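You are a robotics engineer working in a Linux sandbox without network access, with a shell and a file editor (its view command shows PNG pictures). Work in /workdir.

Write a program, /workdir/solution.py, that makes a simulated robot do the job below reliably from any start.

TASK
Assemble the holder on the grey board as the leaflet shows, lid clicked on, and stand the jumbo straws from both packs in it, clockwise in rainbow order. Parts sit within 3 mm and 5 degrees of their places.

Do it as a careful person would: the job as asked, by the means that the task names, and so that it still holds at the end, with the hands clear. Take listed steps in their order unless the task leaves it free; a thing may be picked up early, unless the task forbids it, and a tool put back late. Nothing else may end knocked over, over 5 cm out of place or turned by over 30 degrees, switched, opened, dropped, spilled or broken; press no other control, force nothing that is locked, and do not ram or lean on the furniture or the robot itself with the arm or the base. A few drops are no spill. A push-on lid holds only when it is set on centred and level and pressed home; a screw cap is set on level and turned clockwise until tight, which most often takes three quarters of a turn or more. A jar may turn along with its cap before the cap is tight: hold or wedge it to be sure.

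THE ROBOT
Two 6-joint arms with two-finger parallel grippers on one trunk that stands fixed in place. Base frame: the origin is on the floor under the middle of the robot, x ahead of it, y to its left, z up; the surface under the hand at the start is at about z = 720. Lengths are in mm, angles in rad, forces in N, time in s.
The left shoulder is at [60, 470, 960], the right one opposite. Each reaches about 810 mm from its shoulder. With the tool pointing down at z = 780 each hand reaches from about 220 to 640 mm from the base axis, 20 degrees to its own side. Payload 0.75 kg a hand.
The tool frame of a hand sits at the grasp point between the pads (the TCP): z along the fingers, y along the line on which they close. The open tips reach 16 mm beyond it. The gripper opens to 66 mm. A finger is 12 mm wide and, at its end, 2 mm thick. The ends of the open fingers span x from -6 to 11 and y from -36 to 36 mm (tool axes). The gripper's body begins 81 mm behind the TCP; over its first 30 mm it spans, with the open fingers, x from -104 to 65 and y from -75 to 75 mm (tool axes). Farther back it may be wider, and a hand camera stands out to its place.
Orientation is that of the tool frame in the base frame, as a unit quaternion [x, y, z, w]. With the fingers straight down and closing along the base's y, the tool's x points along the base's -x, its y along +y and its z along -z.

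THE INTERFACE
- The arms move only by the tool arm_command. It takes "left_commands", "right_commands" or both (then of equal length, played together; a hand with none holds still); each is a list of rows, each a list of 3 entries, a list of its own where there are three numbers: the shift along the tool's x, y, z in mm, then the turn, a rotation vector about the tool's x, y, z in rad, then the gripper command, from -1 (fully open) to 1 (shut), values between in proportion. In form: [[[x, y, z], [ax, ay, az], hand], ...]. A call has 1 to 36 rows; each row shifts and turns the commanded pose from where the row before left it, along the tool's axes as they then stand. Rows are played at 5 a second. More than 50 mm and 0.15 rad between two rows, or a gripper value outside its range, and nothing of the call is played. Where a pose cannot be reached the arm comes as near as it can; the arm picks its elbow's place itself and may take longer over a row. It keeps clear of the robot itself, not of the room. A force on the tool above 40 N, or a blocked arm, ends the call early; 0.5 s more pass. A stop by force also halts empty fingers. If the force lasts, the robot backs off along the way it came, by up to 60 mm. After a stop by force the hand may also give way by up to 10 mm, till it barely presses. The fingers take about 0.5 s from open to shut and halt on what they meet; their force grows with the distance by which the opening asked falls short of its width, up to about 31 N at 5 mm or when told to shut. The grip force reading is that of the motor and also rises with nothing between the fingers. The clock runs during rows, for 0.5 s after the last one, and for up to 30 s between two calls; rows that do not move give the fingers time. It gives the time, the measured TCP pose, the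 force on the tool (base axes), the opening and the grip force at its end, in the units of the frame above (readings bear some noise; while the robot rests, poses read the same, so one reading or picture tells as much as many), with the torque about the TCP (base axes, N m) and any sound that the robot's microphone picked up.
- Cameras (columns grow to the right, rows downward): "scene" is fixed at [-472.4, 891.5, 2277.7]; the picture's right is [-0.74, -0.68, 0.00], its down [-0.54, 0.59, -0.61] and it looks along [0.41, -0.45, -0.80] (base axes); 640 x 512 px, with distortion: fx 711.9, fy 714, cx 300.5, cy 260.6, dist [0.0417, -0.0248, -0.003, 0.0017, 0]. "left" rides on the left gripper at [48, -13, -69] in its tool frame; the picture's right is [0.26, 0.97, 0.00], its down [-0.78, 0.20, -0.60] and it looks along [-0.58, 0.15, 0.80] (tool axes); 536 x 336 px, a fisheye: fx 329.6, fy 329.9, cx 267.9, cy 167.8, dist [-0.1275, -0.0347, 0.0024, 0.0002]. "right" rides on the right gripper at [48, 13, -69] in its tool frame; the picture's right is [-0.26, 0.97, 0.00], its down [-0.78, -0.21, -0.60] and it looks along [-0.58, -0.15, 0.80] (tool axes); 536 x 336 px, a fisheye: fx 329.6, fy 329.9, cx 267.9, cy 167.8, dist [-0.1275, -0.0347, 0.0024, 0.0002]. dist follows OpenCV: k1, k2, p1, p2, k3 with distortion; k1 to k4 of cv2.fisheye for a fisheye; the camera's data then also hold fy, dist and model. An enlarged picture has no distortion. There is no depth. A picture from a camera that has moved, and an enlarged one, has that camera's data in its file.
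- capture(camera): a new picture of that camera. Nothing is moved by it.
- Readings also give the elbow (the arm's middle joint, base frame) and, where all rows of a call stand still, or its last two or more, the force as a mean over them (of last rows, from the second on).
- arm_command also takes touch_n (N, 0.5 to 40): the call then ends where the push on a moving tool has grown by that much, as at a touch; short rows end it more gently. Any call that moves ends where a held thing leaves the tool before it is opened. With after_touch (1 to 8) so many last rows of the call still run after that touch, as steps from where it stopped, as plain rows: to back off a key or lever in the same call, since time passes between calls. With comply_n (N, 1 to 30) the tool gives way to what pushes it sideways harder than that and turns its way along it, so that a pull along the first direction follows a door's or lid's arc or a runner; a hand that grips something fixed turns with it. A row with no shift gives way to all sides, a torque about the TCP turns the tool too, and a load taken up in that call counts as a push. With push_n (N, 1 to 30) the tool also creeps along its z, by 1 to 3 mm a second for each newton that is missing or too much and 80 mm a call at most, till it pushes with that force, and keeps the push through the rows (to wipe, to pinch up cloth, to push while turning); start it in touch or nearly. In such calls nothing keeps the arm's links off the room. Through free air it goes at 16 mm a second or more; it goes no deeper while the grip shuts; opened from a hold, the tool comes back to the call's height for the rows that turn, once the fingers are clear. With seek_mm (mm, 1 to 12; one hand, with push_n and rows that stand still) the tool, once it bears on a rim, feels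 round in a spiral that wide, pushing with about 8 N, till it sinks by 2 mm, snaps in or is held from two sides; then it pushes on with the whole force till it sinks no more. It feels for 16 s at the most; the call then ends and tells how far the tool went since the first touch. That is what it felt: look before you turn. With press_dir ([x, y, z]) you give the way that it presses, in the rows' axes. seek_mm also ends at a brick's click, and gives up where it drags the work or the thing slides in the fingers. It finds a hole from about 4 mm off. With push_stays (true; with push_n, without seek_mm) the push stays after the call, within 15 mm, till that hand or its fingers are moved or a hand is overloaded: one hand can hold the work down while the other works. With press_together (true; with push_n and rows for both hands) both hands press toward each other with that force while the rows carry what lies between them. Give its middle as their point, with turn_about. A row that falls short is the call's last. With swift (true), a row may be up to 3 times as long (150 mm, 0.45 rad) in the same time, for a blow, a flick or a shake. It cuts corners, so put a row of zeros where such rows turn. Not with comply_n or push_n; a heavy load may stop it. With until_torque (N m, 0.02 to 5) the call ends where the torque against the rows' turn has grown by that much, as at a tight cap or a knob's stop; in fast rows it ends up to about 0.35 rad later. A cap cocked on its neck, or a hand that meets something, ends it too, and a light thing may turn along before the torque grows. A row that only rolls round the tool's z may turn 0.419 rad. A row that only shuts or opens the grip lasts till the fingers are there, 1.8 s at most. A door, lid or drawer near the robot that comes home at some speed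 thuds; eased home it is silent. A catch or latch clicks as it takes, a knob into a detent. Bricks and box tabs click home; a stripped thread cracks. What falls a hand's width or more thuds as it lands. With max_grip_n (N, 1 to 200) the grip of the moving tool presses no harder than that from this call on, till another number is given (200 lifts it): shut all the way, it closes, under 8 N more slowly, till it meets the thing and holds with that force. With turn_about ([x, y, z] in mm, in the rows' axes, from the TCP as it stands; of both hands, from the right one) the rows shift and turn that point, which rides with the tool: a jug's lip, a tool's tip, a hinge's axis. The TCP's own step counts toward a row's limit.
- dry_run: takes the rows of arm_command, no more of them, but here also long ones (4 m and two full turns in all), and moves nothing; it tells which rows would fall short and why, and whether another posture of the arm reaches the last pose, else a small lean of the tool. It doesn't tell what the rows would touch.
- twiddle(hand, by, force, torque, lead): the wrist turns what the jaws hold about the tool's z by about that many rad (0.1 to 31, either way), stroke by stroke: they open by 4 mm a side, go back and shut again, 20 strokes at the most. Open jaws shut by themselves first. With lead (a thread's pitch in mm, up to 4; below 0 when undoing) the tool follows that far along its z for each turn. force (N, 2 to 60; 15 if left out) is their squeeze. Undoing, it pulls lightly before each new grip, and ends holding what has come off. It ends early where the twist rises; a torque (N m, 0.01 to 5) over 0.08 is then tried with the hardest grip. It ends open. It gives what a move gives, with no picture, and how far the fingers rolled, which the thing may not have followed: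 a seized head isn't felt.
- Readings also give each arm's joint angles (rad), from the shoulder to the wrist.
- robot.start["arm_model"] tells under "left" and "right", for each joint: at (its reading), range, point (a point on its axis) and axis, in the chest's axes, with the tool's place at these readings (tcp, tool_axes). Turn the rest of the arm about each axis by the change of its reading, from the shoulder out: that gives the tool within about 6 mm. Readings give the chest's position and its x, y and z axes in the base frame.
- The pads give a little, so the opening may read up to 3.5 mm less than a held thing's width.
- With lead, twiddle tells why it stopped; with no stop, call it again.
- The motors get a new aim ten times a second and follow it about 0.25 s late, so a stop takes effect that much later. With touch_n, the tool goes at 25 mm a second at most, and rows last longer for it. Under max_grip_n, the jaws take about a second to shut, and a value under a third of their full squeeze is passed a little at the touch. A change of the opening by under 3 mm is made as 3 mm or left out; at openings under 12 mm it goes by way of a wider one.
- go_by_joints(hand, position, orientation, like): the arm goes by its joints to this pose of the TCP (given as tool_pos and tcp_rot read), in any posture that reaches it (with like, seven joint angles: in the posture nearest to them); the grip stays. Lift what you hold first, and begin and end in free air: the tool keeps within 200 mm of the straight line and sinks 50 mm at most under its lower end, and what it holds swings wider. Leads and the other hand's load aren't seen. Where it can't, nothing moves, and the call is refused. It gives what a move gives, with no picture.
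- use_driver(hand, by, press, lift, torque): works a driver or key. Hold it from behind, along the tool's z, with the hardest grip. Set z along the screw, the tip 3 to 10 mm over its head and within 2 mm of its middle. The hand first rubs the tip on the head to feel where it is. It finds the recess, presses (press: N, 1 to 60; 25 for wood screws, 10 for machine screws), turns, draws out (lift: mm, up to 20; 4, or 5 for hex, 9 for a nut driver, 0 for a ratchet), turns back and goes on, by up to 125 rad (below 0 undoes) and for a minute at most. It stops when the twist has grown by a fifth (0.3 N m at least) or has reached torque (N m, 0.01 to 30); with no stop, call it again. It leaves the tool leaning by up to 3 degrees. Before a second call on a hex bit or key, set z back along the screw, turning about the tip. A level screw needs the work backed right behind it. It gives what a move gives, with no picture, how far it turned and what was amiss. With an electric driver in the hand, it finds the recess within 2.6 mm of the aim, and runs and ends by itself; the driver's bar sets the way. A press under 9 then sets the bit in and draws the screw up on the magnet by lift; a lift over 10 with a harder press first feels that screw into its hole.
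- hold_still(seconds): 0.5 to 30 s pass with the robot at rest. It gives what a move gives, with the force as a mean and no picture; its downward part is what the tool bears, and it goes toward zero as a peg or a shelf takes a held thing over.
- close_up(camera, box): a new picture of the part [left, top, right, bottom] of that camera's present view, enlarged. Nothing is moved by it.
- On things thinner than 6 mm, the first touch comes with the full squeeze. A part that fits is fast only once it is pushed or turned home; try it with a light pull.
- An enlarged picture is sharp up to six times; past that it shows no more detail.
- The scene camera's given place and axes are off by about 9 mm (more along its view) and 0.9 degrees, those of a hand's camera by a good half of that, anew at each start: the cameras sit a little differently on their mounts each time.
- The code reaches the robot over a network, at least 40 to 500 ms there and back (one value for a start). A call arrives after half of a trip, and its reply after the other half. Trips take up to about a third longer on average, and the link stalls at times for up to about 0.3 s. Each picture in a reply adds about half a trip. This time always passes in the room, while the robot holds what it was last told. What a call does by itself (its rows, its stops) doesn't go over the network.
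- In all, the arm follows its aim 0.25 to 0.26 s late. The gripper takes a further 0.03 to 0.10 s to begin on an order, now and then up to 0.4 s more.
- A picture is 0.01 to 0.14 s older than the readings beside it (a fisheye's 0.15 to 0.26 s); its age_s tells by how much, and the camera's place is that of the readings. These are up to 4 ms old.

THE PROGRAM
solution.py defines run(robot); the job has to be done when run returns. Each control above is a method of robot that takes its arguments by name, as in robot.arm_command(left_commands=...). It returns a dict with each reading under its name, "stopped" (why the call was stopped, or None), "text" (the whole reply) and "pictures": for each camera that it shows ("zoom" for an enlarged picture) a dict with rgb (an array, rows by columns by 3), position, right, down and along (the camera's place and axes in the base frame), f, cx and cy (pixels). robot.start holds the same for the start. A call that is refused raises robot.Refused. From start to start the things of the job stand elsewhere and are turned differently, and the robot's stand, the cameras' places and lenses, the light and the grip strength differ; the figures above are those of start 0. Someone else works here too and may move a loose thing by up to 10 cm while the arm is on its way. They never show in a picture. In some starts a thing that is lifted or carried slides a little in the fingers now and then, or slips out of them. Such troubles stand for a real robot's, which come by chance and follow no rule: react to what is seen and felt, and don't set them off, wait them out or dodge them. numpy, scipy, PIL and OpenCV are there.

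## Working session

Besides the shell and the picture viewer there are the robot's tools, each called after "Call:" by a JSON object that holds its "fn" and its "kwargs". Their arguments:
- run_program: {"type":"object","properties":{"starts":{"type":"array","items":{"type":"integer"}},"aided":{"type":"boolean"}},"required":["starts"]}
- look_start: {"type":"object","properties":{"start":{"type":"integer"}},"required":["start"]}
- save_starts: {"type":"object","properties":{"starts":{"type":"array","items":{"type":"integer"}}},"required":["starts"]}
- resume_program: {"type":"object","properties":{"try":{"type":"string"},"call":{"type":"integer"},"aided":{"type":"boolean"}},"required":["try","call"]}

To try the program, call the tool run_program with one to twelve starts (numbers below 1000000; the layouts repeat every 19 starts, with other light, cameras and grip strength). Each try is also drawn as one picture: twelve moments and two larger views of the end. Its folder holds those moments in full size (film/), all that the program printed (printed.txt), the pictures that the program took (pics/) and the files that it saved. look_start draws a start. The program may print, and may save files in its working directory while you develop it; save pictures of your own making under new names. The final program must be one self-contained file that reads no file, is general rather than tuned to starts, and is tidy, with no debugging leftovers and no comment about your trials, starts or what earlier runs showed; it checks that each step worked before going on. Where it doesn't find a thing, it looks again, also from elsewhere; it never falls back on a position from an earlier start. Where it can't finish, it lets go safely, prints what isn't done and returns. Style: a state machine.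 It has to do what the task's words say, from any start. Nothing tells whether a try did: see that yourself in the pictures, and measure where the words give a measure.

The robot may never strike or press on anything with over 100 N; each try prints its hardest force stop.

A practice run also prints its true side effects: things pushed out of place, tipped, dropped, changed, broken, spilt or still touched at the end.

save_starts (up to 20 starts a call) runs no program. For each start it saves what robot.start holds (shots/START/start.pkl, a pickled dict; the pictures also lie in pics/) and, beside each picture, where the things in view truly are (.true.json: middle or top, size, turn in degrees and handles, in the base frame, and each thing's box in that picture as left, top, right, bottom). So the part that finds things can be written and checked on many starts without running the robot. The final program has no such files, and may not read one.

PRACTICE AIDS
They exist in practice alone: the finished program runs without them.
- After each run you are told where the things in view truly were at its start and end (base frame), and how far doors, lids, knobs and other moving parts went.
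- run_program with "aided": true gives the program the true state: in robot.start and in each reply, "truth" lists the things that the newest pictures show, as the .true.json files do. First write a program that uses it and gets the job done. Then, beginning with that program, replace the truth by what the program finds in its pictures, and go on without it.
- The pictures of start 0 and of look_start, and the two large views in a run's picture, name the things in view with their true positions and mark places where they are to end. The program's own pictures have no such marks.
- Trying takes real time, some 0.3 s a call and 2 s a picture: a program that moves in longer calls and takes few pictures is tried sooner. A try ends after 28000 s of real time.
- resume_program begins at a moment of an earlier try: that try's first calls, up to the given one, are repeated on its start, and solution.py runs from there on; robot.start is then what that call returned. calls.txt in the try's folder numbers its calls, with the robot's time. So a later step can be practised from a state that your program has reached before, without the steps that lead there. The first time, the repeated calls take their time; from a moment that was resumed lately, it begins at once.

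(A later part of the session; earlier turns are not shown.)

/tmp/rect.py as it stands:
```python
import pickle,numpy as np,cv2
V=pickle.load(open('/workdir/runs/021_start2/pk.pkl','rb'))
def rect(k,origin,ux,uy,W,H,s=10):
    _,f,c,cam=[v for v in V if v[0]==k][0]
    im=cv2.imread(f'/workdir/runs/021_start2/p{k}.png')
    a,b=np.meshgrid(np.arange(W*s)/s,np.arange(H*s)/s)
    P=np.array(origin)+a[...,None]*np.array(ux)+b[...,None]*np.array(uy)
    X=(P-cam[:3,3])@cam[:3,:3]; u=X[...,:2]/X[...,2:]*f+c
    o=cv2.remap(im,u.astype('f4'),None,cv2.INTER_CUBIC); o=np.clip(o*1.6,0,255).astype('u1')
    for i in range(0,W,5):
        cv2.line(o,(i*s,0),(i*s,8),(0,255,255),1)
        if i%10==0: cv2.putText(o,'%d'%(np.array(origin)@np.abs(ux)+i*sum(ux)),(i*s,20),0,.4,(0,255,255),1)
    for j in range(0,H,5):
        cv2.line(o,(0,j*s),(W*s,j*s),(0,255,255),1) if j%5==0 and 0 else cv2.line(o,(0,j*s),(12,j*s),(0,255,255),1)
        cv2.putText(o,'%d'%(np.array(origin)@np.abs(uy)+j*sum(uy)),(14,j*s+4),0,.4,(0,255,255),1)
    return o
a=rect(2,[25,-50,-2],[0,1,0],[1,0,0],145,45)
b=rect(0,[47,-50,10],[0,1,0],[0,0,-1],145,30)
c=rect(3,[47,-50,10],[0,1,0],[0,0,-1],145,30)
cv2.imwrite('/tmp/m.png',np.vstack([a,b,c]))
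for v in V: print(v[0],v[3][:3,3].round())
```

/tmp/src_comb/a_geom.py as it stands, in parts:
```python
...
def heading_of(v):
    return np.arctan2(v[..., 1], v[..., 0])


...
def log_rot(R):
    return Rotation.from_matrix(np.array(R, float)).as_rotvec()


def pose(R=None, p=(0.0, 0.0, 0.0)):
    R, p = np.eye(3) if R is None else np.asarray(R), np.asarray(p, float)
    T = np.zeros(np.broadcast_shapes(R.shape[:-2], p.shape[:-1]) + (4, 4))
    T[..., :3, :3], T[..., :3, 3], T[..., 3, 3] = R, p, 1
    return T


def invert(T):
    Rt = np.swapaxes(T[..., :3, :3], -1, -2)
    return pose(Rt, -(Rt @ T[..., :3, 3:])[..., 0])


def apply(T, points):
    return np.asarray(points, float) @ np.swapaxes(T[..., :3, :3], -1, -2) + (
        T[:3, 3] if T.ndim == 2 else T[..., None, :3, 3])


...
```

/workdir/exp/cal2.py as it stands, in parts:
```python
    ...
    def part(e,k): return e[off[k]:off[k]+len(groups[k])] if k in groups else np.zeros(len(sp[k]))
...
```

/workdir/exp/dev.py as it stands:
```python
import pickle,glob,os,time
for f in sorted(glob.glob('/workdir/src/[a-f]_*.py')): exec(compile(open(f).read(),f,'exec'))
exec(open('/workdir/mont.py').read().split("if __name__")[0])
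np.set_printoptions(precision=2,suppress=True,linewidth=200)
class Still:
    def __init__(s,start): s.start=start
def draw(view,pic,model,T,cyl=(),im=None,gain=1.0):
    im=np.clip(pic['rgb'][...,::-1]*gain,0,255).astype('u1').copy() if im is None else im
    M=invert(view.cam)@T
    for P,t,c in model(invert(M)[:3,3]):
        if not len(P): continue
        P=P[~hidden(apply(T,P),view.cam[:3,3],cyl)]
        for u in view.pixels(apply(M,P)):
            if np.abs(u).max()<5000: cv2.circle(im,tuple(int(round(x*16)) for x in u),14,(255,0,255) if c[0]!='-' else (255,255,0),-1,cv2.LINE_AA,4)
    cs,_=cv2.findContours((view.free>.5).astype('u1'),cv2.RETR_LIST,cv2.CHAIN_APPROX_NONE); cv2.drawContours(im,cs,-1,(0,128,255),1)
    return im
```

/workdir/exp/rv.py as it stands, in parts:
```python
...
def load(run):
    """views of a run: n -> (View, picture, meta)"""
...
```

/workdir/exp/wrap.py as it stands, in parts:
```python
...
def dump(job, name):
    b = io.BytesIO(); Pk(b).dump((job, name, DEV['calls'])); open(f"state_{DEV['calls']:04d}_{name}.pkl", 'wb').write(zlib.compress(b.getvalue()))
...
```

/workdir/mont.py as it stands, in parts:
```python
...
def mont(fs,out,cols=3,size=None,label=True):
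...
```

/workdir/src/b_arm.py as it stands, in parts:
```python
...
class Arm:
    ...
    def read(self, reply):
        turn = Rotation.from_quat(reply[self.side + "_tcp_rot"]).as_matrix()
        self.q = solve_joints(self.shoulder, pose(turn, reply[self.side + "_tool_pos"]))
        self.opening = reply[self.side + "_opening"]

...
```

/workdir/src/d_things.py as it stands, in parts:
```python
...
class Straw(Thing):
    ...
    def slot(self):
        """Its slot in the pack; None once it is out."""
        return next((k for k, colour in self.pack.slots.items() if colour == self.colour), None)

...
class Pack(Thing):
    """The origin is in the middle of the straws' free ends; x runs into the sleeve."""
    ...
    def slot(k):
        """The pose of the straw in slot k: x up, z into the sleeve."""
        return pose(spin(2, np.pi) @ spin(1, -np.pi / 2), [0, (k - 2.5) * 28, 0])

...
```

```bash
cd /workdir && cat mont.py | head -20; cat exp/rv.py | head -30; sed -n 191,218p runs/026_start23/log.txt | cut -c1-150; python mont.py /tmp/m.png 3 530x400 runs/026_start32/o047.jpg runs/026_start32/o048.jpg runs/026_start32/o049.jpg; ls /tmp/m.png
```

```text
import cv2,numpy as np,glob,sys
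def mont(fs,out,cols=3,size=None,label=True):
    ims=[cv2.imread(f) if isinstance(f,str) else f for f in fs]
    if size is None: size=(max(i.shape[1] for i in ims),max(i.shape[0] for i in ims))
    o=[]
    for f,i in zip(fs,ims):
        s=min(size[0]/i.shape[1],size[1]/i.shape[0])
        if abs(s-1)>1e-3: i=cv2.resize(i,(int(i.shape[1]*s),int(i.shape[0]*s)),interpolation=cv2.INTER_AREA if s<1 else cv2.INTER_CUBIC)
        c=np.zeros((size[1],size[0],3),np.uint8); c[:i.shape[0],:i.shape[1]]=i
        if label and isinstance(f,str): cv2.putText(c,f.split('/')[-1][:-4],(4,14),0,0.5,(0,255,255),1)
        o.append(c)
    while len(o)%cols: o.append(np.zeros_like(o[0]))
    cv2.imwrite(out,np.vstack([np.hstack(o[k:k+cols]) for k in range(0,len(o),cols)]))
if __name__=='__main__':
    out=sys.argv[1]; cols=int(sys.argv[2]); sz=sys.argv[3]
    size=None if sz=='-' else tuple(map(int,sz.split('x')))
    mont(sys.argv[4:],out,cols,size)
exec(open('/workdir/exp/rect.py').read()); exec(open('/workdir/exp/dev.py').read())
import json
def load(run):
    """views of a run: n -> (View, picture, meta)"""
    M=pickle.load(open(f'/workdir/runs/{run}/views.pkl','rb')); fs=sorted(glob.glob(f'/workdir/runs/{run}/pics/*zoom.png'),key=lambda f:int(os.path.basename(f).split('_')[0])); st=int(run.split('start')[1])
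    start=pickle.load(open(f'/workdir/shots/{st%19}/start.pkl','rb'))
    def get(n):
        m=M[n]; pic=json.load(open(fs[n-1][:-4]+'.json')); pic['rgb']=cv2.imread(fs[n-1])[...,::-1]; pic.update(f=m['f'],cx=m['centre'][0],cy=m['centre'][1])
        a=Arm(Still(start),m['side']); o=Arm(Still(start),'left' if m['side']=='right' else 'right')
        a.errors,a.opening,o.errors,o.opening,o.q=m['errors'],m['opening'],m['oerr'],m['oopen'],m['oq']
        a.other=o; v=View(a,pic); v.cam=m['cam']; v.free=v.past_hands(); return v,pic,m
    return get
[304] == grip_straw orange straw of the left pack t=584
[308]   v64 left left pack: ok share 0.99 n 402 at [554.4 182.8 736.4] off [ 0.  -0.3  0.2  0.5  0.4 -0.6]
[308]   fit/lying_straw v[64] share 0.97 n 77 off [-0.  -0.  -0.  -0.  -0.2  0.7]
[308] == slide_pack orange straw of the left pack t=596
[311]   fit/lying_straw v[65] share 0.99 n 78 off [-0.1 -0.  -0.  -0.   0.2  0.1]
[315]   settle True in 1: [ 1.   0.5 -1.8] -> [-0.1  0.3  1.1]
[317]   settle True in 1: [-0.3  0.8 -1.5] -> [ 0.3 -0.1  0.7]
[318]   settle True in 0: [ 0.1 -1.  -0.6] -> [ 0.1 -1.  -0.6]
[320]   settle True in 0: [ 1.2  1.7 -0.2] -> [ 1.2  1.7 -0.2]
[321]   settle True in 0: [1.8 0.6 0. ] -> [1.8 0.6 0. ]
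[322]   settle True in 0: [ 1.   1.2 -0.9] -> [ 1.   1.2 -0.9]
[325]   settle True in 2: [ 0.4  2.3 -1.9] -> [0.6 0.1 0.2]
[328] == grip_straw orange straw of the left pack t=630
[331]   v66 left left pack: ok share 0.85 n 340 at [472.9 227.  736.3] off [ 0.7 -0.3 -0.   1.3  0.7 -0.7]
[331]   fit/lying_straw v[66] share 1.00 n 79 off [ 0.  -0.  -0.  -0.   0.2 -1.7]
[334]   fit/lying_straw v[67] share 0.61 n 48 off [-0.1 -0.   0.  -0.   0.8  0.3]
[336]   settle True in 0: [ 0.5  1.  -1.3] -> [ 0.5  1.  -1.3]
[337]   settle True in 0: [ 0.7 -0.3  1. ] -> [ 0.7 -0.3  1. ]
[341]   settle True in 3: [ 1.6 -0.   0.4] -> [0.2 0.4 0. ]
[342] == draw_straw orange straw of the left pack t=644
[343]   settle True in 0: [ 0.8  0.7 -0.8] -> [ 0.8  0.7 -0.8]
[344]   settle True in 0: [-0.2  0.1 -0.7] -> [-0.2  0.1 -0.7]
[345]   settle True in 0: [-0.6 -0.1 -1. ] -> [-0.6 -0.1 -1. ]
[346]   settle True in 0: [ 0.8  0.6 -0.1] -> [ 0.8  0.6 -0.1]
[347]   settle True in 0: [ 0.3 -0.2  0.4] -> [ 0.3 -0.2  0.4]
[349]   came 0.023 [-83.9   3.4   0. ]
[350] == carry orange straw of the left pack t=659
[352] == align orange straw of the left pack t=669
/tmp/m.png
```

```bash
cd /workdir && cat > /tmp/p.py <<'E'
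import glob,os,sys
sys.path.insert(0,'/workdir')
from mont import mont
def pics(run): return sorted(glob.glob(f'/workdir/runs/{run}/pics/*zoom.png'),key=lambda f:int(os.path.basename(f).split('_')[0]))
fs=[]
for a in sys.argv[2:]:
    run,ns=a.split(':'); P=pics(run); fs+=[P[int(n)-1] for n in ns.split(',')]
mont(fs,'/tmp/m.png',int(sys.argv[1]),(640,440))
E
cp /tmp/p.py exp/p.py; python exp/p.py 3 026_start32:47,48,49 026_start23:66,67,68 && echo ok
```

```text
ok
```

View /tmp/m.png

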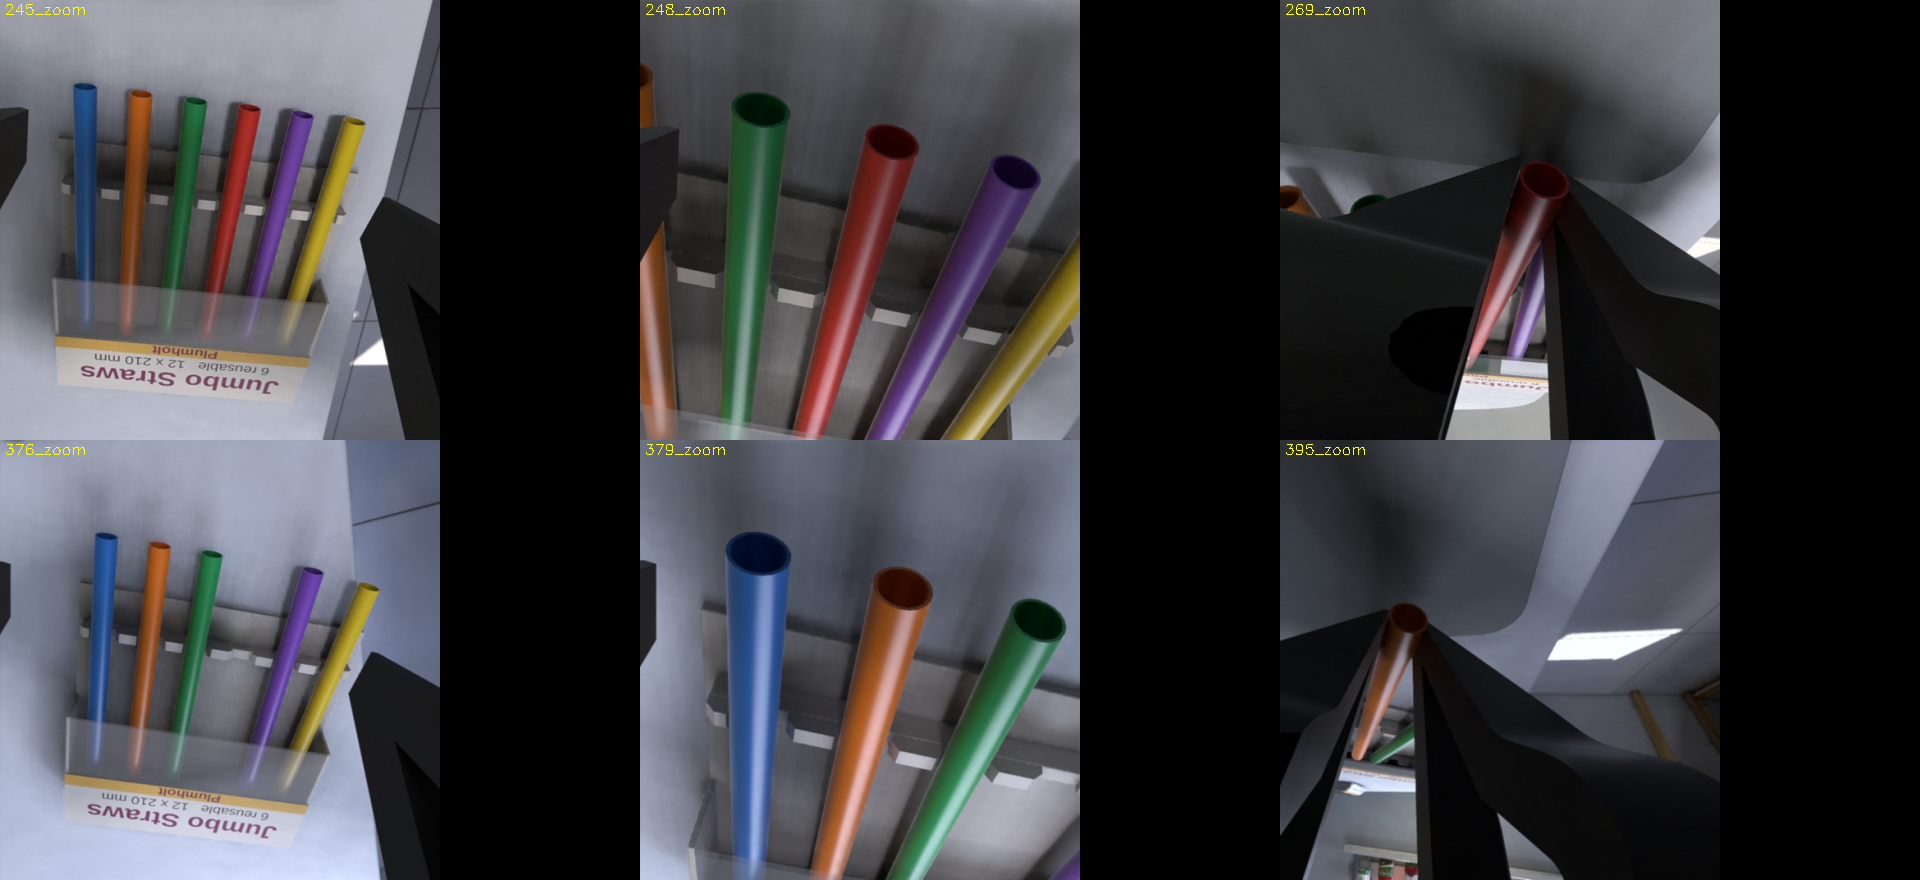

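```bash
cd /workdir && cat exp/draws.py; cat exp/wrap.py | head -120; sed -n 1,191p src/b_arm.py
```

```text
import re,sys,glob,numpy as np
def nums(s): return np.array([float(x) for x in re.findall(r'-?\d+\.?\d*(?:e[-+]?\d+)?',s)])
for run in sys.argv[1:]:
  for d in sorted(glob.glob(f'/workdir/runs/{run}_start*')):
    L=open(d+'/log.txt').read().split('\n'); rows={'left':[], 'right':[]}
    i=0; cur=None
    for l in L:
        m=re.search(r'== (\w+) (\w+) straw of the (\w+) pack',l)
        if m:
            st,c,s=m.groups()
            if st=='draw_straw': cur=dict(c=c,pack=None,fits=[],act='?'); rows[s].append(cur)
            elif cur is not None and cur['act']=='?' and st in('slide_pack','carry'): cur['act']=st[0]; cur['n']=len(cur['fits'])
            continue
        if cur is None: continue
        if cur['act']=='?' and re.search(r' pack: ok',l): cur['pack']=nums(l.split('off')[1])
        if cur['act']=='?' and 'straw_in_pack' in l: cur['fits'].append(nums(l.split('off')[1]))
    for s in rows:
        out=[]
        for a,b in zip(rows[s],rows[s][1:]+[None]):
            if not a['fits']: continue
            f=a['fits'][0]
            mv='' if b is None or b['pack'] is None else f"{b['pack'][3]:.0f},{b['pack'][4]:.0f},{b['pack'][2]:.0f}°"
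            out.append(f"{a['c'][:2]}{'*' if a['act']=='s' else ''}({f[0]:+.1f})>{mv}")
        print(d[-11:],s[0],' '.join(out)[:200])


# ======== development only ========
import pickle, time, os, traceback, functools
np.set_printoptions(precision=1, suppress=True, linewidth=200)
DEV = dict(n=0, last=None, t0=time.time(), calls=0, log=open('log.txt', 'w'), job=None, ims={})
def say(*a):
    print(f"[{DEV['calls']}]", *a, file=DEV['log'], flush=True)
def pstr(T):
    return f"{T[:3,3]} r{np.degrees(log_rot(T[:3,:3]))}"
_vinit = View.__init__
def vinit(self, arm, picture):
    other = arm.other; _vinit(self, arm, picture); DEV['n'] += 1; self.n = DEV['n']; self.picture = picture
    self.im = np.clip(picture['rgb'][..., ::-1] * 1.3, 0, 255).astype('u1').copy()
    cs, _ = cv2.findContours((self.free > .5).astype('u1'), cv2.RETR_LIST, cv2.CHAIN_APPROX_NONE); cv2.drawContours(self.im, cs, -1, (0, 128, 255), 1)
    cv2.imwrite(f'o{self.n:03d}.jpg', self.im)
    self.meta = dict(side=arm.side, q=self.q, errors=arm.errors.copy(), opening=arm.opening, oq=other.q.copy(), oerr=other.errors.copy(), oopen=other.opening, f=self.f, centre=self.centre, call=DEV['calls'], cam=self.cam.copy())
    DEV['ims'][self.n] = self.meta
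View.__init__ = vinit
def overlay(view, model, T, cyl=(), colour=(255, 0, 255), text=''):
    M = invert(view.cam) @ T
    for P, t, c in model(invert(M)[:3, 3]):
        if len(P):
            P = P[~hidden(apply(T, P), view.cam[:3, 3], cyl)]
            for u in view.pixels(apply(M, P)):
                if np.abs(u).max() < 5000: cv2.circle(view.im, tuple(int(round(x * 16)) for x in u), 12, colour, -1, cv2.LINE_AA, 4)
    view.row = getattr(view, 'row', 0) + 16
    cv2.putText(view.im, f'{view.n} {text}', (4, view.row), 0, .5, (0, 255, 255), 1)
    cv2.imwrite(f'o{view.n:03d}.jpg', view.im)
_finit = Fit.__init__
def finit(self, views, model, guess, spread, cylinders=(), reach=4.0):
    _finit(self, views, model, guess, spread, cylinders, reach); DEV['last'] = self; self.args = views, model, guess, cylinders
    caller = traceback.extract_stack(limit=2)[0].name
    if caller not in ('spot', 'track'):
        say(f'  fit/{caller} v{[v.n for v in views]} share {self.share:.2f} n {self.count} off {untwist(invert(guess) @ self.T) * [57.3,57.3,57.3,1,1,1]}' + (f' doubt {self.doubt(DEV["job"].part.tip):.2f}' if caller == 'fuse' else ''))
        if len(views) == 1: overlay(views[0], model, self.T, cylinders, (255, 255, 0), f'{caller} {self.share:.2f}')
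Fit.__init__ = finit
_spot = Thing.spot
def spot(self, view, guess, reach, spread, cylinders=()):
    DEV['last'] = None; f = _spot(self, view, guess, reach, spread, cylinders); l = DEV['last']
    view.meta.setdefault('spots', []).append((self.name, guess, reach, spread, cylinders))
    if l is None: say(f'  v{view.n} {view.arm.side} {self.name}: no sweep hit'); overlay(view, self.outline, guess, cylinders, (0, 0, 255), self.name + ' none')
    else:
        say(f"  v{view.n} {view.arm.side} {self.name}: {'ok' if f else 'BAD'} share {l.share:.2f} n {l.count} at {l.T[:3,3]} off {untwist(invert(guess) @ l.T) * [57.3,57.3,57.3,1,1,1]}")
        overlay(view, self.edges, l.T, cylinders, (255, 0, 255) if f else (0, 0, 255), f'{self.name} {l.share:.2f}')
    return f
Thing.spot = spot
_track = Thing.track
def track(self, view, guesses, reach, spread, cylinders=()):
    t = time.time(); f = _track(self, view, guesses, reach, spread, cylinders); l = DEV['last']; guess = guesses[len(guesses) // 2]
    view.meta.setdefault('tracks', []).append((self.name, guesses, reach, spread, cylinders))
    say(f"  v{view.n} {view.arm.side} track {self.name[:14]}: {'ok' if f else 'BAD'} share {l.share:.2f} n {l.count} at {l.T[:3,3]} off {untwist(invert(guess) @ l.T) * [57.3,57.3,57.3,1,1,1]} {time.time() - t:.1f}s")
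    overlay(view, self.edges, l.T, cylinders, (255, 0, 255) if f else (0, 0, 255), f'{self.name[:14]} {l.share:.2f}')
    return f
Thing.track = track
_solve = Calibration.solve
def solve(self):
    m = _solve(self); DEV['misfit'] = m
    if m[-1] > 2: say('  misfit', m)
    return m
Calibration.solve = solve
_sinit = Setback.__init__
def sinit(self, *a):
    _sinit(self, *a); say('  SETBACK', *a)
Setback.__init__ = sinit
_settle = Arm.settle
def settle(self, target, point=(0, 0, 0), *a, **k):
    n = DEV['calls']; m0 = target - apply(self.tool(), point); r = _settle(self, target, point, *a, **k)
    say(f"  settle {r} in {DEV['calls'] - n}: {m0} -> {target - apply(self.tool(), point)}"); return r
Arm.settle = settle
_send = Arm.send
MOVES = []
def send(self, rows, **o):
    q0 = self.q.copy()
    try: _send(self, rows, **o)
    finally:
        r = DEV['reply']
        MOVES.append(dict(call=DEV['calls'], side=self.side, q0=q0, q=self.q.copy(), aim=self.aim.copy(), lean=self.lean.copy(), rows=len(rows), o=o, open=self.opening, held=self.held and self.held.name,
                          F=r[self.side + '_contact_force'], M=r[self.side + '_torque'], grip=r[self.side + '_finger_force'], T=self.tool()))
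Arm.send = send
import io, zlib, base64
class Pk(pickle.Pickler):
    def persistent_id(s, o):
        if isinstance(o, Spy): return 'robot'
        if isinstance(o, type) and globals().get(o.__name__) is o and o.__module__ == __name__: return 'class ' + o.__name__
        if isinstance(o, np.ndarray) and o.dtype == np.uint8 and o.ndim == 3: return 'img %d %d' % o.shape[:2]
class Upk(pickle.Unpickler):
    def persistent_load(s, i):
        return s.robot if i == 'robot' else globals()[i[6:]] if i.startswith('class') else np.zeros((*map(int, i.split()[1:]), 3), 'u1')
def dump(job, name):
    b = io.BytesIO(); Pk(b).dump((job, name, DEV['calls'])); open(f"state_{DEV['calls']:04d}_{name}.pkl", 'wb').write(zlib.compress(b.getvalue()))
def undump(data, robot):
    u = Upk(io.BytesIO(zlib.decompress(data))); u.robot = robot; return u.load()
RESUME = None
STATE_SKIP = {'run', 'stops', 'next_hole', 'check_hold', 'plan_part_grip', 'tick_off', 'lift'}
def wrap_state(name, fn):
    @functools.wraps(fn)
    def inner(self):
        say(f"== {name} {self.part.name if self.part else ''} t={time.time() - DEV['t0']:.0f}")
        if name != 'survey': dump(self, name)
        r = fn(self)
        if name == 'align': say('  hold', pstr(self.arm.hold), 'open', self.arm.opening)
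        if name == 'calibrate':
            say('misfits', DEV['misfit']); [say(a.side, a.errors / ERROR_SPREAD) for a in self.arms]
            [say(t.name, pstr(t.T), getattr(t, 'slots', '')) for t in self.room.things]
        return r
    return inner
_init = Job.__init__
_first = list(vars(Job)).index('survey')
for _n, _f in list(vars(Job).items())[_first:]:
    if hasattr(_f, '__code__') and _f.__code__.co_argcount == 1 and _n not in STATE_SKIP:
        setattr(Job, _n, wrap_state(_n, _f))
class Spy:
    def __init__(s, r): s.r, s.start, s.Refused = r, r.start, r.Refused
    def __reduce__(s): return (str, ('robot',))
    def __getattr__(s, name):
        f = getattr(s.r, name)
        def call(**k):
            r = DEV['reply'] = f(**k); DEV['calls'] += 1
            if r.get('stopped'): say('  STOP', name, r['stopped'])


# -------------------------------------------------------------------- arms

FULL_OPENING = 66.0
# An arm's reading errors: joint offsets, give per N m of load, camera turn and camera shift.
ERROR_SPREAD = np.array([0.02, 0.02, 0.02, 0.04, 0.04, 0.04] + [4e-4, 6e-4, 6e-4, 3e-3, 3e-3, 1e-4]
                        + [0.007] * 3 + [4.0] * 3)
# How far a joint trails its command: per N m of load, and to either side by friction.
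SAG = np.array([0, 2.1, 1.1, 10, 10, 0]) * 1e-3
DRAG = np.array([1.5, 1.0, 5.0, 1.5, 1.5, 0]) * 1e-3
DRAG_PER_LOAD = np.array([0, 1.25, 0, 0, 0, 0]) * 1e-3
SOFTNESS = np.array([3.7, 3.7, 3.7, 12, 12, 12]) * 1e-3    # rad per N m that a joint presses with


class Setback(Exception):
    """A step did not work out."""


def camera_pose(picture):
    u, _, vt = np.linalg.svd(np.array([picture["right"], picture["down"], picture["along"]]).T)
    return pose(u @ vt, picture["position"])


def hand_balls(sign, opening):
    """Balls (x, y, z, radius in the tool frame) that fill the fingers, the hand and its camera."""
    back, across, side = grid([2, 9, 17, 26, 37, 49, 62], [-1, 0, 1], [-1, 1])
    half, radius = np.minimum(6 + 0.39 * back, 30), np.minimum(1 + 0.18 * back, 12)
    fingers = np.c_[across * (half - radius), side * (opening / 2 + radius), 16 - back, radius]
    rail = np.stack(grid([-15, 15], np.linspace(-62, 62, 7), [-86], [16]), -1)
    wrist = np.stack(grid([0], [0], [-115, -145, -175, -205], [36]), -1)
    return np.r_[fingers, rail, wrist, [[51, -13 * sign, -80, 21], [-58, 0, -118, 32], [-86, 0, -118, 32]]]


class Arm:
    """One arm: true poses from its readings, and moves that allow for sag and friction."""

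    def __init__(self, robot, side):
        start = robot.start
        self.robot, self.side, self.sign = robot, side, 1 if side == "left" else -1
        self.shoulder = np.add(start["arm_model"][side]["point"][1], start["chest position"])
        self.errors = np.zeros(len(ERROR_SPREAD))
        self.read(start)
        self.lens = start["pictures"][side]
        self.mount = invert(chain(self.shoulder, self.q)[0]) @ camera_pose(self.lens)
        # The commanded joint angles, the side to which friction holds each joint back,
        # and what the joints trailed by beyond that.
        self.aim, self.lean, self.spare = self.q.copy(), np.zeros(6), np.zeros(6)
        self.other, self.jaws, self.heard = None, -1.0, ""
        self.held, self.hold = None, None    # the part in the fingers, and its pose in the tool frame

    def read(self, reply):
        turn = Rotation.from_quat(reply[self.side + "_tcp_rot"]).as_matrix()
        self.q = solve_joints(self.shoulder, pose(turn, reply[self.side + "_tool_pos"]))
        self.opening = reply[self.side + "_opening"]

    def call(self, control, **arguments):
        """Use a control of the robot. Both arms are read anew, since their joints creep."""
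        reply = getattr(self.robot, control)(**arguments)
        self.read(reply)
        self.other.read(reply)
        self.heard += str(reply.get("heard") or "")
        return reply

    def tool(self, q=None, errors=None):
        """The true tool pose at the joint readings q (by default the present ones)."""
        q, e = self.q if q is None else q, self.errors if errors is None else errors
        return chain(self.shoulder, q + e[..., :6] + e[..., 6:12] * gravity_load(q))[0]

    def eye(self, errors=None):
        """The camera's true pose in the tool frame."""
        return self.mount @ twist((self.errors if errors is None else errors)[..., 12:])

    def joints_for(self, T):
        """The joint readings at which the tool truly is at T; NaN where it cannot be."""
        q = solve_joints(self.shoulder, T)
        q = q - self.errors[:6] - self.errors[6:12] * gravity_load(q)
        return np.where(((q > WORK_LOW) & (q < WORK_HIGH)).all(-1, keepdims=True), q, np.nan)

    @staticmethod
    def strain(q):
        """0 where there is ample room to work round these joint readings, 1 at the limits."""
        room = np.minimum(q - WORK_LOW, WORK_HIGH - q) / np.array([0.2, 0.2, 0.4, 0.3, 0.35, 0.2])
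        return np.nan_to_num(np.maximum(1 - room.min(-1), 0), nan=np.inf)

    def balls(self, q, opening=None, loaded=True):
        """Middles and radii of balls that fill the arm and what it holds."""
        balls = hand_balls(self.sign, self.opening if opening is None else opening)
        if loaded and self.held:
            balls = np.r_[balls, np.c_[apply(self.hold, self.held.balls[:, :3]), self.held.balls[:, 3]]]
        T, _, places = chain(self.shoulder, q + self.errors[:6])
        shares = np.array([[0.5, 0.5, 0], [0.25, 0.75, 0]] + [[0, 1 - s, s] for s in np.linspace(0, 0.9, 7)])
        links = shares @ places[..., 1:4, :]
        return np.concatenate([apply(T, balls[:, :3]), links], -2), np.r_[balls[:, 3], np.full(len(shares), 42)]

    def behind_fingers(self, rays):
        """Which rays, given in the camera's frame, meet the hand's own fingers."""
        eye = self.eye()
        rays, blocked = rays @ eye[:3, :3].T, np.zeros(rays.shape[:-1], bool)
        for z in np.linspace(-50, 18, 18):
            p = eye[:3, 3] + rays * ((z - eye[2, 3]) / np.maximum(rays[..., 2:], 1e-3))
            taper, out = 0.39 * (18 - z), np.abs(p[..., 1]) - self.opening / 2
            blocked |= (np.abs(p[..., 0]) < 7 + taper) & (out > -1.5) & (out < 4 + taper)
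        return blocked

    @staticmethod
    def lag(q, lean):
        load = gravity_load(q)
        return lean * (DRAG + DRAG_PER_LOAD * np.abs(load)) - SAG * load

    def send(self, rows, **options):
        for first in range(0, len(rows), 36):
            stopped = self.call("arm_command", **{self.side + "_commands": rows[first:first + 36]},
                                **options)["stopped"]
            if stopped:
                self.take_up_aim()
                self.other.take_up_aim()
                raise Setback(f"the {self.side} arm {stopped}")

    def rows_to(self, aims, pace):
        """Rows through these commanded joint angles, at most pace mm each."""
        rows, last = [], chain(self.shoulder, self.aim)[0]
        for T in chain(self.shoulder, np.asarray(aims))[0]:
            for step in blend(last, T, pace, 0.14):
                x = untwist(invert(last) @ step)
                rows.append([x[3:].tolist(), x[:3].tolist(), self.jaws])
                last = step
        self.aim = np.array(aims[-1])
        return rows

    def follow(self, path):
        """Go through joint readings; small steps build on the lag that the last move left."""
        if not np.isfinite(path).all():
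            raise Setback(f"a pose is out of the {self.side} arm's reach")
        aims, last = [], self.q
        for q in path:
            self.lean = np.clip(self.lean + (q - last) / 0.002, -1, 1)
            self.spare = self.spare * np.exp(-np.abs(q - last).max() / 0.3)
            aims.append(q + self.lag(q, self.lean) + self.spare)
            last = q
        self.send(self.rows_to(aims, 45.0))
        self.spare = self.aim - self.q - self.lag(self.q, self.lean)

    def line(self, T, pace=10.0):
        """Move the tool to T along a straight line, by pace mm a row."""
        self.follow(self.joints_for(blend(self.tool(), T, pace)))

    def press(self, newtons):
        """Press down by so much more, and no harder to any side."""
        T, axes, places = chain(self.shoulder, self.q)
        torques = (np.cross(T[:3, 3] - places, -1e-3 * newtons * UP) * axes).sum(-1)
        self.send(self.rows_to([self.aim + SOFTNESS * torques], 3.0))

    def settle(self, target, point=(0, 0, 0), within=(0.6, 0.6, 0.6), tries=8):
        """Shift the tool until one of its points is at target; True if it got there."""
        for _ in range(tries):
            T = self.tool()
            miss = target - apply(T, point)
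            if (np.abs(miss) < within).all():
                return True
            self.line(shifted(T, np.where(np.abs(miss) > np.divide(within, 2), miss, 0)))
        return bool((np.abs(target - apply(self.tool(), point)) < within).all())

    def take_up_aim(self):
        """Aim at where the arm is by an absolute command, so that rows build on a known pose."""
        self.lean, self.spare = np.zeros(6), np.zeros(6)
        self.aim = self.q + self.lag(self.q, self.lean)
        T = chain(self.shoulder, self.aim)[0]
        self.call("go_by_joints", hand=self.side, position=T[:3, 3].tolist(),
                  orientation=Rotation.from_matrix(T[:3, :3]).as_quat().tolist())

    def set_jaws(self, width, rows=3, **options):
        self.jaws = 1 - 2 * width / FULL_OPENING
        self.send([[[0, 0, 0], [0, 0, 0], self.jaws]] * rows, **options)

    def grips(self, part):
        return abs(self.opening - part.width + 1) < 4.5

    def look(self, points, margin=8):
        """An enlarged picture of the part of the hand camera's view that holds these points."""
        X = apply(invert(self.tool() @ self.eye()), points)
        off_axis = np.minimum(np.arctan2(np.hypot(X[:, 0], X[:, 1]), X[:, 2]), 1.0)
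        radius = off_axis * np.polyval([*self.lens["dist"][::-1], 1], off_axis ** 2)
        pixels = unit(X[:, :2]) * (self.lens["f"] * radius)[:, None] + [self.lens["cx"], self.lens["cy"]]
        size = np.array(self.lens["rgb"].shape[1::-1])
        low, high = np.clip(pixels.min(0) - margin, 0, size), np.clip(pixels.max(0) + margin, 0, size)
        side = int(np.clip((high - low).max(), 80, size[1]))
        corner = np.clip((low + high - side) / 2, 0, size - side).astype(int)
        self.call("hold_still", seconds=0.8)    # pictures are a little older than their readings
        reply = self.robot.close_up(camera=self.side, box=[*corner.tolist(), *(corner + side).tolist()])
        return View(self, reply["pictures"]["zoom"])
```

```bash
cd /workdir && sed -n '/^class Pack/,/^class Leaflet/p' src/d_things.py | head -150
```

```text
class Pack(Thing):
    """The origin is in the middle of the straws' free ends; x runs into the sleeve."""

    height, mouth, middle = TABLE + 17, 115.0, np.array([126.0, 0, 0])
    comb = 60.0    # the straws lie in the shallow notches of this comb, and of one inside the sleeve
    least_share = 0.45    # the straws have play in their slots
    pull = STRAW_LENGTH - mouth + 10    # so far a straw has to be drawn
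    turns = np.radians(np.arange(-40, 41, 4))
    distances, slopes = (290, 340), (55, 70, 85)
    marks = np.array([[-5, 80, 0], [-5, -80, 0], [175, 90, 14], [175, -90, 14]], float)
    stripe = np.array([[163, -88, 14], [173, -88, 14], [173, 88, 14], [163, 88, 14]], float)

    def __init__(self, name):
        self.name, self.slots, self.home = name, dict.fromkeys(range(6), "colour"), None

    @staticmethod
    def slot(k):
        """The pose of the straw in slot k: x up, z into the sleeve."""
        return pose(spin(2, np.pi) @ spin(1, -np.pi / 2), [0, (k - 2.5) * 28, 0])

    def lying(self):
        """The straws in it, as cylinders."""
        return [(self.T @ self.slot(k), STRAW_RADIUS + 2, STRAW_LENGTH) for k in self.slots]

    def outline(self, eye):
        sides = zip(self.stripe, np.roll(self.stripe, -1, 0), (6, 40, 6, 40))
        return [stroke(a, b, count, "amber") for a, b, count in sides] + [
            edge for k, colour in self.slots.items()
            for edge in placed(straw_model(colour, 0, 75), self.slot(k), eye)]

    def way_out(self, straw):
        return self.pull + apply(invert(self.T), straw.T[:3, 3])[0]

    def astray(self, T):
        """How far the pose T is from where it was found; 1 is as much as a thing may be left out of place."""
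        turn = wrap(heading_of(T[:3, 0]) - heading_of(self.home[:3, 0]))
        away = apply(T, self.middle) - apply(self.home, self.middle)
        return max(np.hypot(*away[:2]) / 50, abs(turn) / np.radians(30))

    def places(self, least_x):
        """Places to which it may be slid and how far its corners would go, the nearest first.

        None of them reaches over the board or farther from the robot, where other things lie,
        and none has its middle nearer to the table's edge than least_x or than at first."""
        turn, x, y = grid(np.radians(np.arange(-32, 33, 4)), np.arange(-70, 1, 10), np.arange(-10, 41, 10))
        middle = apply(self.home, self.middle)
        places = upright(middle[0] + x, middle[1] + y * np.sign(self.home[1, 0]), self.height,
                         heading_of(self.home[:3, 0]) + turn) @ pose(p=-self.middle)
        corners = np.stack(grid([0, 216], [-88, 88], [0]), -1)
        moved = apply(places, corners)
        fits = (middle[0] + x >= min(least_x, middle[0])) & (
            moved[..., 0].max(1) < apply(self.home, corners)[:, 0].max() + 8)
        efforts = np.linalg.norm(moved - apply(self.T, corners), axis=-1).mean(1)[fits]
        return zip(places[fits][np.argsort(efforts)], np.sort(efforts))

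    def name_colours(self, view, T):
        """Tell which colour lies in which slot."""
        points = np.array([apply(T @ self.slot(k), np.outer(np.arange(8, 100, 4), UP)) for k in range(6)])
        pixels = view.pixels(apply(invert(view.cam), points))
        amounts = np.array([np.median(view.values(view.channel(c), pixels), axis=1) for c in RAINBOW])
        slots = linear_sum_assignment(amounts / (amounts.max(0) + 1e-6), maximize=True)[1]
        if amounts[range(6), slots].min() < 0.1:
            raise Setback(f"the colours in the {self.name} are not clear")
        self.slots = dict(zip(slots.tolist(), RAINBOW))

    def solids(self):
        return [block(self.T, (0, -84, -17), (self.mouth, 84, 6)),
                block(self.T, (self.mouth, -88, -17), (216, 88, 14))]


class FallenStraw(Thing):
    """A straw that lies about. The origin is in its middle; x runs along it."""

    height, stride = TABLE + 10, 4.0
    turns = np.radians(np.arange(-90, 90, 3))
    distances, slopes = (290, 340), (55, 70, 85)
    marks = np.outer([-110, -55, 0, 55, 110], [1, 0, 0])
    # Its poses as a Straw that is gripped at the one or the other end.
    ends = pose(spin(2, [0, np.pi])) @ shifted(Pack.slot(2.5), [-STRAW_LENGTH / 2, 0, 0])

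    def __init__(self, straw):
        self.name, self.colour = straw.name, straw.colour
        self.T = upright(*apply(straw.T, straw.tip / 2)[:2], self.height, heading_of(straw.T[:3, 2]))

    def outline(self, eye):
        return placed(straw_model(self.colour), self.ends[0], eye)
```

```bash
cd /workdir && cat exp/rect.py | head -20; cat exp/dev.py | head -40; sed -n 120,150p exp/wrap.py
```

```text
import pickle
exec(open('src/a_geom.py').read()); exec(open('src/b_arm.py').read()); exec(open('mont.py').read().split("if __name__")[0])
def rect(pic,cam,plane,xr,yr,s,grid=10,gain=1.0):
    u,v=np.meshgrid(np.arange(xr[0],xr[1],1/s),np.arange(yr[1],yr[0],-1/s))
    X=apply(invert(cam)@plane,np.stack([u,v,0*u],-1).reshape(-1,3)).reshape(u.shape+(3,))
    im=cv2.remap(pic['rgb'][...,::-1].copy(),(X[...,0]/X[...,2]*pic['f']+pic['cx']).astype('f4'),(X[...,1]/X[...,2]*pic['f']+pic['cy']).astype('f4'),cv2.INTER_CUBIC)
    im=np.clip(im*gain,0,255).astype('u1'); o=im.copy()
    for x in range(int(np.ceil(xr[0]/grid))*grid,xr[1],grid):
        c=int((x-xr[0])*s); cv2.line(o,(c,0),(c,o.shape[0]),(0,255,255) if x%(5*grid)==0 else (255,255,0))
    for y in range(int(np.ceil(yr[0]/grid))*grid,yr[1],grid):
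        c=int((yr[1]-y)*s); cv2.line(o,(0,c),(o.shape[1],c),(0,255,255) if y%(5*grid)==0 else (255,255,0))
    im=cv2.addWeighted(im,.8,o,.2,0)
    for x in range(int(np.ceil(xr[0]/grid/2))*grid*2,xr[1],2*grid): cv2.putText(im,str(x),(int((x-xr[0])*s)-8,12),0,.36,(0,0,255))
    for y in range(int(np.ceil(yr[0]/grid/2))*grid*2,yr[1],2*grid): cv2.putText(im,str(y),(0,int((yr[1]-y)*s)+4),0,.36,(0,0,255))
    return im
import pickle,glob,os,time
for f in sorted(glob.glob('/workdir/src/[a-f]_*.py')): exec(compile(open(f).read(),f,'exec'))
exec(open('/workdir/mont.py').read().split("if __name__")[0])
np.set_printoptions(precision=2,suppress=True,linewidth=200)
class Still:
    def __init__(s,start): s.start=start
def draw(view,pic,model,T,cyl=(),im=None,gain=1.0):
    im=np.clip(pic['rgb'][...,::-1]*gain,0,255).astype('u1').copy() if im is None else im
    M=invert(view.cam)@T
    for P,t,c in model(invert(M)[:3,3]):
        if not len(P): continue
        P=P[~hidden(apply(T,P),view.cam[:3,3],cyl)]
        for u in view.pixels(apply(M,P)):
            if np.abs(u).max()<5000: cv2.circle(im,tuple(int(round(x*16)) for x in u),14,(255,0,255) if c[0]!='-' else (255,255,0),-1,cv2.LINE_AA,4)
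    cs,_=cv2.findContours((view.free>.5).astype('u1'),cv2.RETR_LIST,cv2.CHAIN_APPROX_NONE); cv2.drawContours(im,cs,-1,(0,128,255),1)
    return im
            if r.get('stopped'): say('  STOP', name, r['stopped'])
            for l in r['text'].split('\n'):
                if 'sound' in l or 'heard' in l or 'short' in l: say('  TEXT', l[:200])
            return r
        return call
def run(robot):
    try:
        if RESUME:
            job, name, DEV['calls'] = undump(base64.b64decode(RESUME), Spy(robot)); DEV['job'] = job
            if 'on_resume' in globals(): name = on_resume(job, name) or name
            job.run(getattr(job, name))
        else:
            job = DEV['job'] = Job(Spy(robot)); job.run()
    except Exception:
        say(traceback.format_exc()); print(traceback.format_exc()[-300:])
    pickle.dump(DEV['ims'], open('views.pkl', 'wb')); pickle.dump(MOVES, open('moves.pkl', 'wb'))
    print('calls', DEV['calls'], 'pictures', DEV['n'], 'time', round(time.time() - DEV['t0']))
```

```bash
cd /workdir && cat > exp/st.py <<'E'
exec(open('/workdir/exp/dev.py').read())
import io,zlib,re,sys
class Upk(pickle.Unpickler):
    def persistent_load(s,i):
        return None if i=='robot' else globals()[i[6:]] if i.startswith('class') else np.zeros((*map(int,i.split()[1:]),3),'u1')
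def state(f): return Upk(io.BytesIO(zlib.decompress(open(f,'rb').read()))).load()
def states(run): return sorted(glob.glob(f'/workdir/runs/{run}/state_*.pkl'))
E
cat > exp/dr2.py <<'E'
exec(open('/workdir/exp/st.py').read())
np.set_printoptions(precision=1)
out=[]
for d in sorted(glob.glob(f'/workdir/runs/{sys.argv[1]}_start*')):
    run=os.path.basename(d); S=states(run); M=pickle.load(open(d+'/moves.pkl','rb')); L=open(d+'/log.txt').read()
    for i,f in enumerate(S):
        if not f.endswith('draw_straw.pkl'): continue
        job,_,c0=state(f); c1=int(os.path.basename(S[i+1]).split('_')[1])
        straw=job.part; pack=straw.pack; arm=job.arm; slot=pack.T@pose(p=Pack.slot(straw.slot)[:3,3])
        rows=[]
        for m in M:
            if c0<=m['call']<c1 and m['side']==arm.side:
                X=invert(slot)@m['T']@arm.hold; o=X[:3,3]; a=X[:3,2]
                at=lambda x:o+a*(x-o[0])/a[0]
                rows.append([o[0],*at(60)[1:],*(o+a*210)[1:],m['open']])
        # next sighting of that pack
        nxt=None
        for g in S[i+1:]:
            if g.endswith(('draw_straw.pkl','slide_pack.pkl')):
                j2=state(g)[0]
                if j2.part.pack.name==pack.name:
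                    D=invert(pack.T)@j2.part.pack.T; nxt=np.r_[(apply(D,pack.middle)-pack.middle)[:2],np.degrees(heading_of(D[:3,0]))]; break
        out.append((run,c0,arm.side,straw.colour,len(pack.slots),np.array(rows),nxt,np.degrees(log_rot(arm.hold[:3,:3]))))
pickle.dump(out,open('/tmp/dr2.pkl','wb'))
for run,c0,side,col,n,R,nxt,h in out:
    if nxt is None and n>1 or nxt is not None and abs(nxt[0])>2.5:
        print(run,c0,side,col,n,nxt); print(R.T[:5])
R=[o[5] for o in out]
for k,name in ((1,'y60'),(2,'z60'),(3,'ytip'),(4,'ztip')):
    print(name,'first',np.percentile([r[0,k] for r in R],[0,5,50,95,100]),'min',np.percentile([r[1:,k].min() for r in R],[0,5,50,95,100]),'max',np.percentile([r[1:,k].max() for r in R],[0,5,50,95,100]))
print(len(out))
E
python exp/dr2.py 026 2>&1 | head -90
```

```text
026_start19 363 left orange 5 [3.4 0.5 0.2]
[[  -0.2    1.4   -0.2  -25.5  -51.8  -79.  -104.1]
 [   1.3    2.4    0.1    0.3    1.2    1.1    1.3]
 [  -0.1    0.9    3.3    3.6    3.5    2.6    1.8]
 [   1.5    2.6    0.2    0.5    0.9    1.5    1.5]
 [  -0.1    2.2    4.1    3.6    3.5    2.4    1.8]]
026_start19 489 left yellow 4 [-3.1 -0.3 -0.2]
[[  -4.    -2.   -29.4  -53.7  -78.8 -105.3]
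 [   1.2    2.6    0.1   -0.1    1.     1.1]
 [   0.     2.7    2.8    3.     3.     3.6]
 [   1.     3.6   -0.2   -0.4    0.7    1.2]
 [   0.1    4.6    2.8    2.9    2.8    3.8]]
026_start19 593 left green 3 [2.5 0.3 0.1]
[[  -0.5   -0.9  -25.4  -52.4  -77.9 -105. ]
 [   1.     1.7    2.7    1.4    0.8    0.6]
 [  -0.     1.9    3.     4.2    2.5    3.3]
 [  -2.6   -2.3    0.    -1.    -1.    -0.6]
 [  -0.     1.4    2.9    4.2    2.6    3.4]]
026_start23 268 right red 6 None
[[   0.1   -1.2  -26.   -52.   -78.3 -104.3]
 [   1.4    0.6   -1.4   -1.8   -0.5   -0.1]
 [  -0.1    2.8    3.5    3.7    3.7    2.5]
 [   1.4    0.9   -0.6   -1.9   -0.3    0.1]
 [  -0.1    2.5    2.7    4.1    4.1    2.3]]
026_start23 342 left orange 5 None
[[  -1.4   -2.4  -27.4  -53.   -80.  -104.9]
 [  -1.3    0.6   -0.1   -0.4    1.     0.5]
 [  -0.     3.8    3.7    3.3    3.2    2.8]
 [  -1.2    0.6    0.    -0.4    1.1    0.6]
 [  -0.     3.7    3.8    2.7    3.2    2.8]]
026_start29 740 right blue 2 [ 2.6 -0.6  0. ]
[[   2.6    4.6    1.8  -24.5  -50.4  -78.6 -105.5]
 [  -2.5   -3.5   -0.1   -0.8   -1.3    0.1    0.9]
 [   0.     1.6    4.     4.2    3.5    3.9    4.1]
 [   0.7   -1.2    2.1    2.     0.9    1.5    1.8]
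 [   0.     2.6    4.4    4.6    3.3    3.9    4.2]]
026_start31 612 left green 3 [ 4.1 -0.1 -0.4]
[[   0.4    2.4    0.6  -27.   -52.2  -79.1 -100.7 -108.1 -108. ]
 [   2.7    3.8    0.9    0.3    1.6    1.    -0.1    2.3    2.4]
 [  -0.1    0.2    4.     3.3    2.2    3.2    4.1    3.6    2.9]
 [   2.9    5.     2.1    0.1    1.3    0.8    0.3    2.4    2.4]
 [  -0.1    0.8    4.6    3.7    2.     3.2    4.4    3.8    2.8]]
026_start32 220 left red 6 None
[[  -0.5   -0.   -27.8  -52.3  -74.1  -75.2  -78.5 -111.9 -105.1]
 [   2.9    1.8    0.    -0.6    0.4    0.4    1.6    1.7   -0.2]
 [  -0.     1.8    4.6    2.8    2.8    2.7    3.1    3.6    3.7]
 [   3.     2.4   -0.9   -0.3    0.9    1.5    2.6    1.3   -0.5]
 [  -0.1    2.4    4.6    2.3    3.     3.2    3.6    3.5    3.7]]
y60 first [-4.6 -2.2 -0.   2.4  4. ] min [-3.9 -3.2 -1.   0.3  0.7] max [-0.4  0.1  1.3  2.7  3.8]
z60 first [-0.5 -0.2 -0.   0.2  0.4] min [0.2 0.4 1.6 2.6 2.8] max [2.8 3.3 4.  5.1 5.3]
ytip first [-3.1 -2.3  0.   2.7  5.8] min [-4.5 -3.8 -1.   1.1  2.5] max [-2.1 -0.4  1.4  3.6  5. ]
ztip first [-0.5 -0.2 -0.   0.2  0.4] min [-0.2  0.4  1.7  2.7  3. ] max [2.7 3.1 4.1 5.7 6.2]
124
```

```bash
cd /workdir && cat res.sh; cat exp/x_draw.py | head -40; sed -n '/def watch/,/^    def [a-z_]*(/p' src/e_plan.py | head -60; ls runs/026_start23/state_034* runs/026_start23/state_032*
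```

```text
#!/bin/bash
# res.sh runs/X/state_N_name.pkl [extra.py]
cd /workdir; python -c "
import base64,sys; print('RESUME = %r'%base64.b64encode(open('$1','rb').read()).decode())" > /tmp/resume.py
[ -n "$2" ] && cat $2 >> /tmp/resume.py
./mk.sh dev /tmp/resume.py
def on_resume(job, name):
    L, R = job.left, job.right
    pack = job.part.pack
    A, O = (L, R) if pack is job.packs[0] else (R, L)
    pts = apply(pack.T, np.array([[-110, -80, 0], [-110, 80, 0], [216, -88, 0], [216, 88, 0], [0, 0, 60]], float))
    sc = job.robot.start['pictures'].get('scene') if 'pictures' in job.robot.start else None
    pic = job.robot.capture(camera='scene')['pictures']['scene']
    X = apply(invert(camera_pose(pic)), pts); u = X[:, :2] / X[:, 2:] * pic['f'] + [pic['cx'], pic['cy']]
    c = (u.min(0) + u.max(0)) / 2; box = [int(c[0] - 80), int(c[1] - 80), int(c[0] + 80), int(c[1] + 80)]
    n = [0]
    def shot(tag):
        n[0] += 1
        im = job.robot.close_up(camera='scene', box=box)['pictures']['zoom']['rgb']
        cv2.imwrite(f's{n[0]:02d}.png', im[..., ::-1])
        im = job.robot.capture(camera=A.side)['pictures'][A.side]['rgb']
        cv2.imwrite(f'h{n[0]:02d}.png', im[..., ::-1])
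        say('shot', n[0], tag, A.tool()[:3, 3])
    ol = Arm.line
    def line(self, T, pace=10.0):
        ol(self, T, pace)
        if self.held and np.linalg.norm(T[:3, 3] - line.last) > 8: shot('line'); line.last = T[:3, 3]
    line.last = np.zeros(3)
    Arm.line = line
    def carry(self):
        for _ in range(2): A.line(shifted(A.tool(), 30 * UP))
        return None
    Job.carry = carry
    def watch(self, arm, points, distances, slopes, ignore=(), avoid=(), prefer=None):
        """Bring the hand's camera to where it sees the points best.

        slopes: degrees by which it may look down. avoid: camera poses whose direction it should
        not repeat. prefer: a further cost of the joint readings and camera poses."""
        heading, slope, roll, distance = grid(np.arange(24) * np.pi / 12, np.radians(slopes),
                                              np.arange(12) * np.pi / 6, distances)
        axes = spin(2, heading) @ spin(1, np.pi / 2 + slope) @ spin(2, roll)
        cams = pose(axes, (points.min(0) + points.max(0)) / 2 - distance[:, None] * axes[..., 2])
        q = arm.joints_for(cams @ invert(arm.eye()))
        keep = (arm.strain(q) < 0.65) & (self.clearance(arm, q) > self.margin + 8)
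        if not keep.any():
            raise Setback(f"the {arm.side} arm finds no place to look from")
        q, cams = q[keep], cams[keep]
        X = apply(invert(cams), points)
        seen = (np.abs(X[..., :2]) < 0.48 * X[..., 2:]).all(-1) & ~arm.behind_fingers(X)
        eyes, which = np.unique(cams[:, :3, 3].round(), axis=0, return_inverse=True)
        steps = np.r_[8:100:7, 110:260:25][:, None]
        sights = points[:, None] + steps * unit(eyes[:, None] - points)[:, :, None]
        gap = np.minimum(self.gap(sights, (*ignore, "table")), self.gap_to(arm.other, sights, False))
        seen &= (gap.min(-1) > 0)[which]
        cost = 8 * (1 - seen.mean(1)) + 0.5 * np.linalg.norm((q - arm.q) * JOINT_COST, axis=1)
        for cam in avoid:
            cost += 8 * np.clip((cams[:, :3, 2] @ cam[:3, 2] - 0.55) / 0.45, 0, 1)
        cost += self.variety * self.chance.random(len(eyes))[which]
        self.go(arm, q[np.argmin(cost + (prefer(q, cams) if prefer else 0))])


# ------------------------------------------------------------- calibration

class Calibration:
    """The arms' reading errors and the places of resting things, fitted to all sightings."""

    def __init__(self, arms):
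runs/026_start23/state_0328_grip_straw.pkl
runs/026_start23/state_0342_draw_straw.pkl
```

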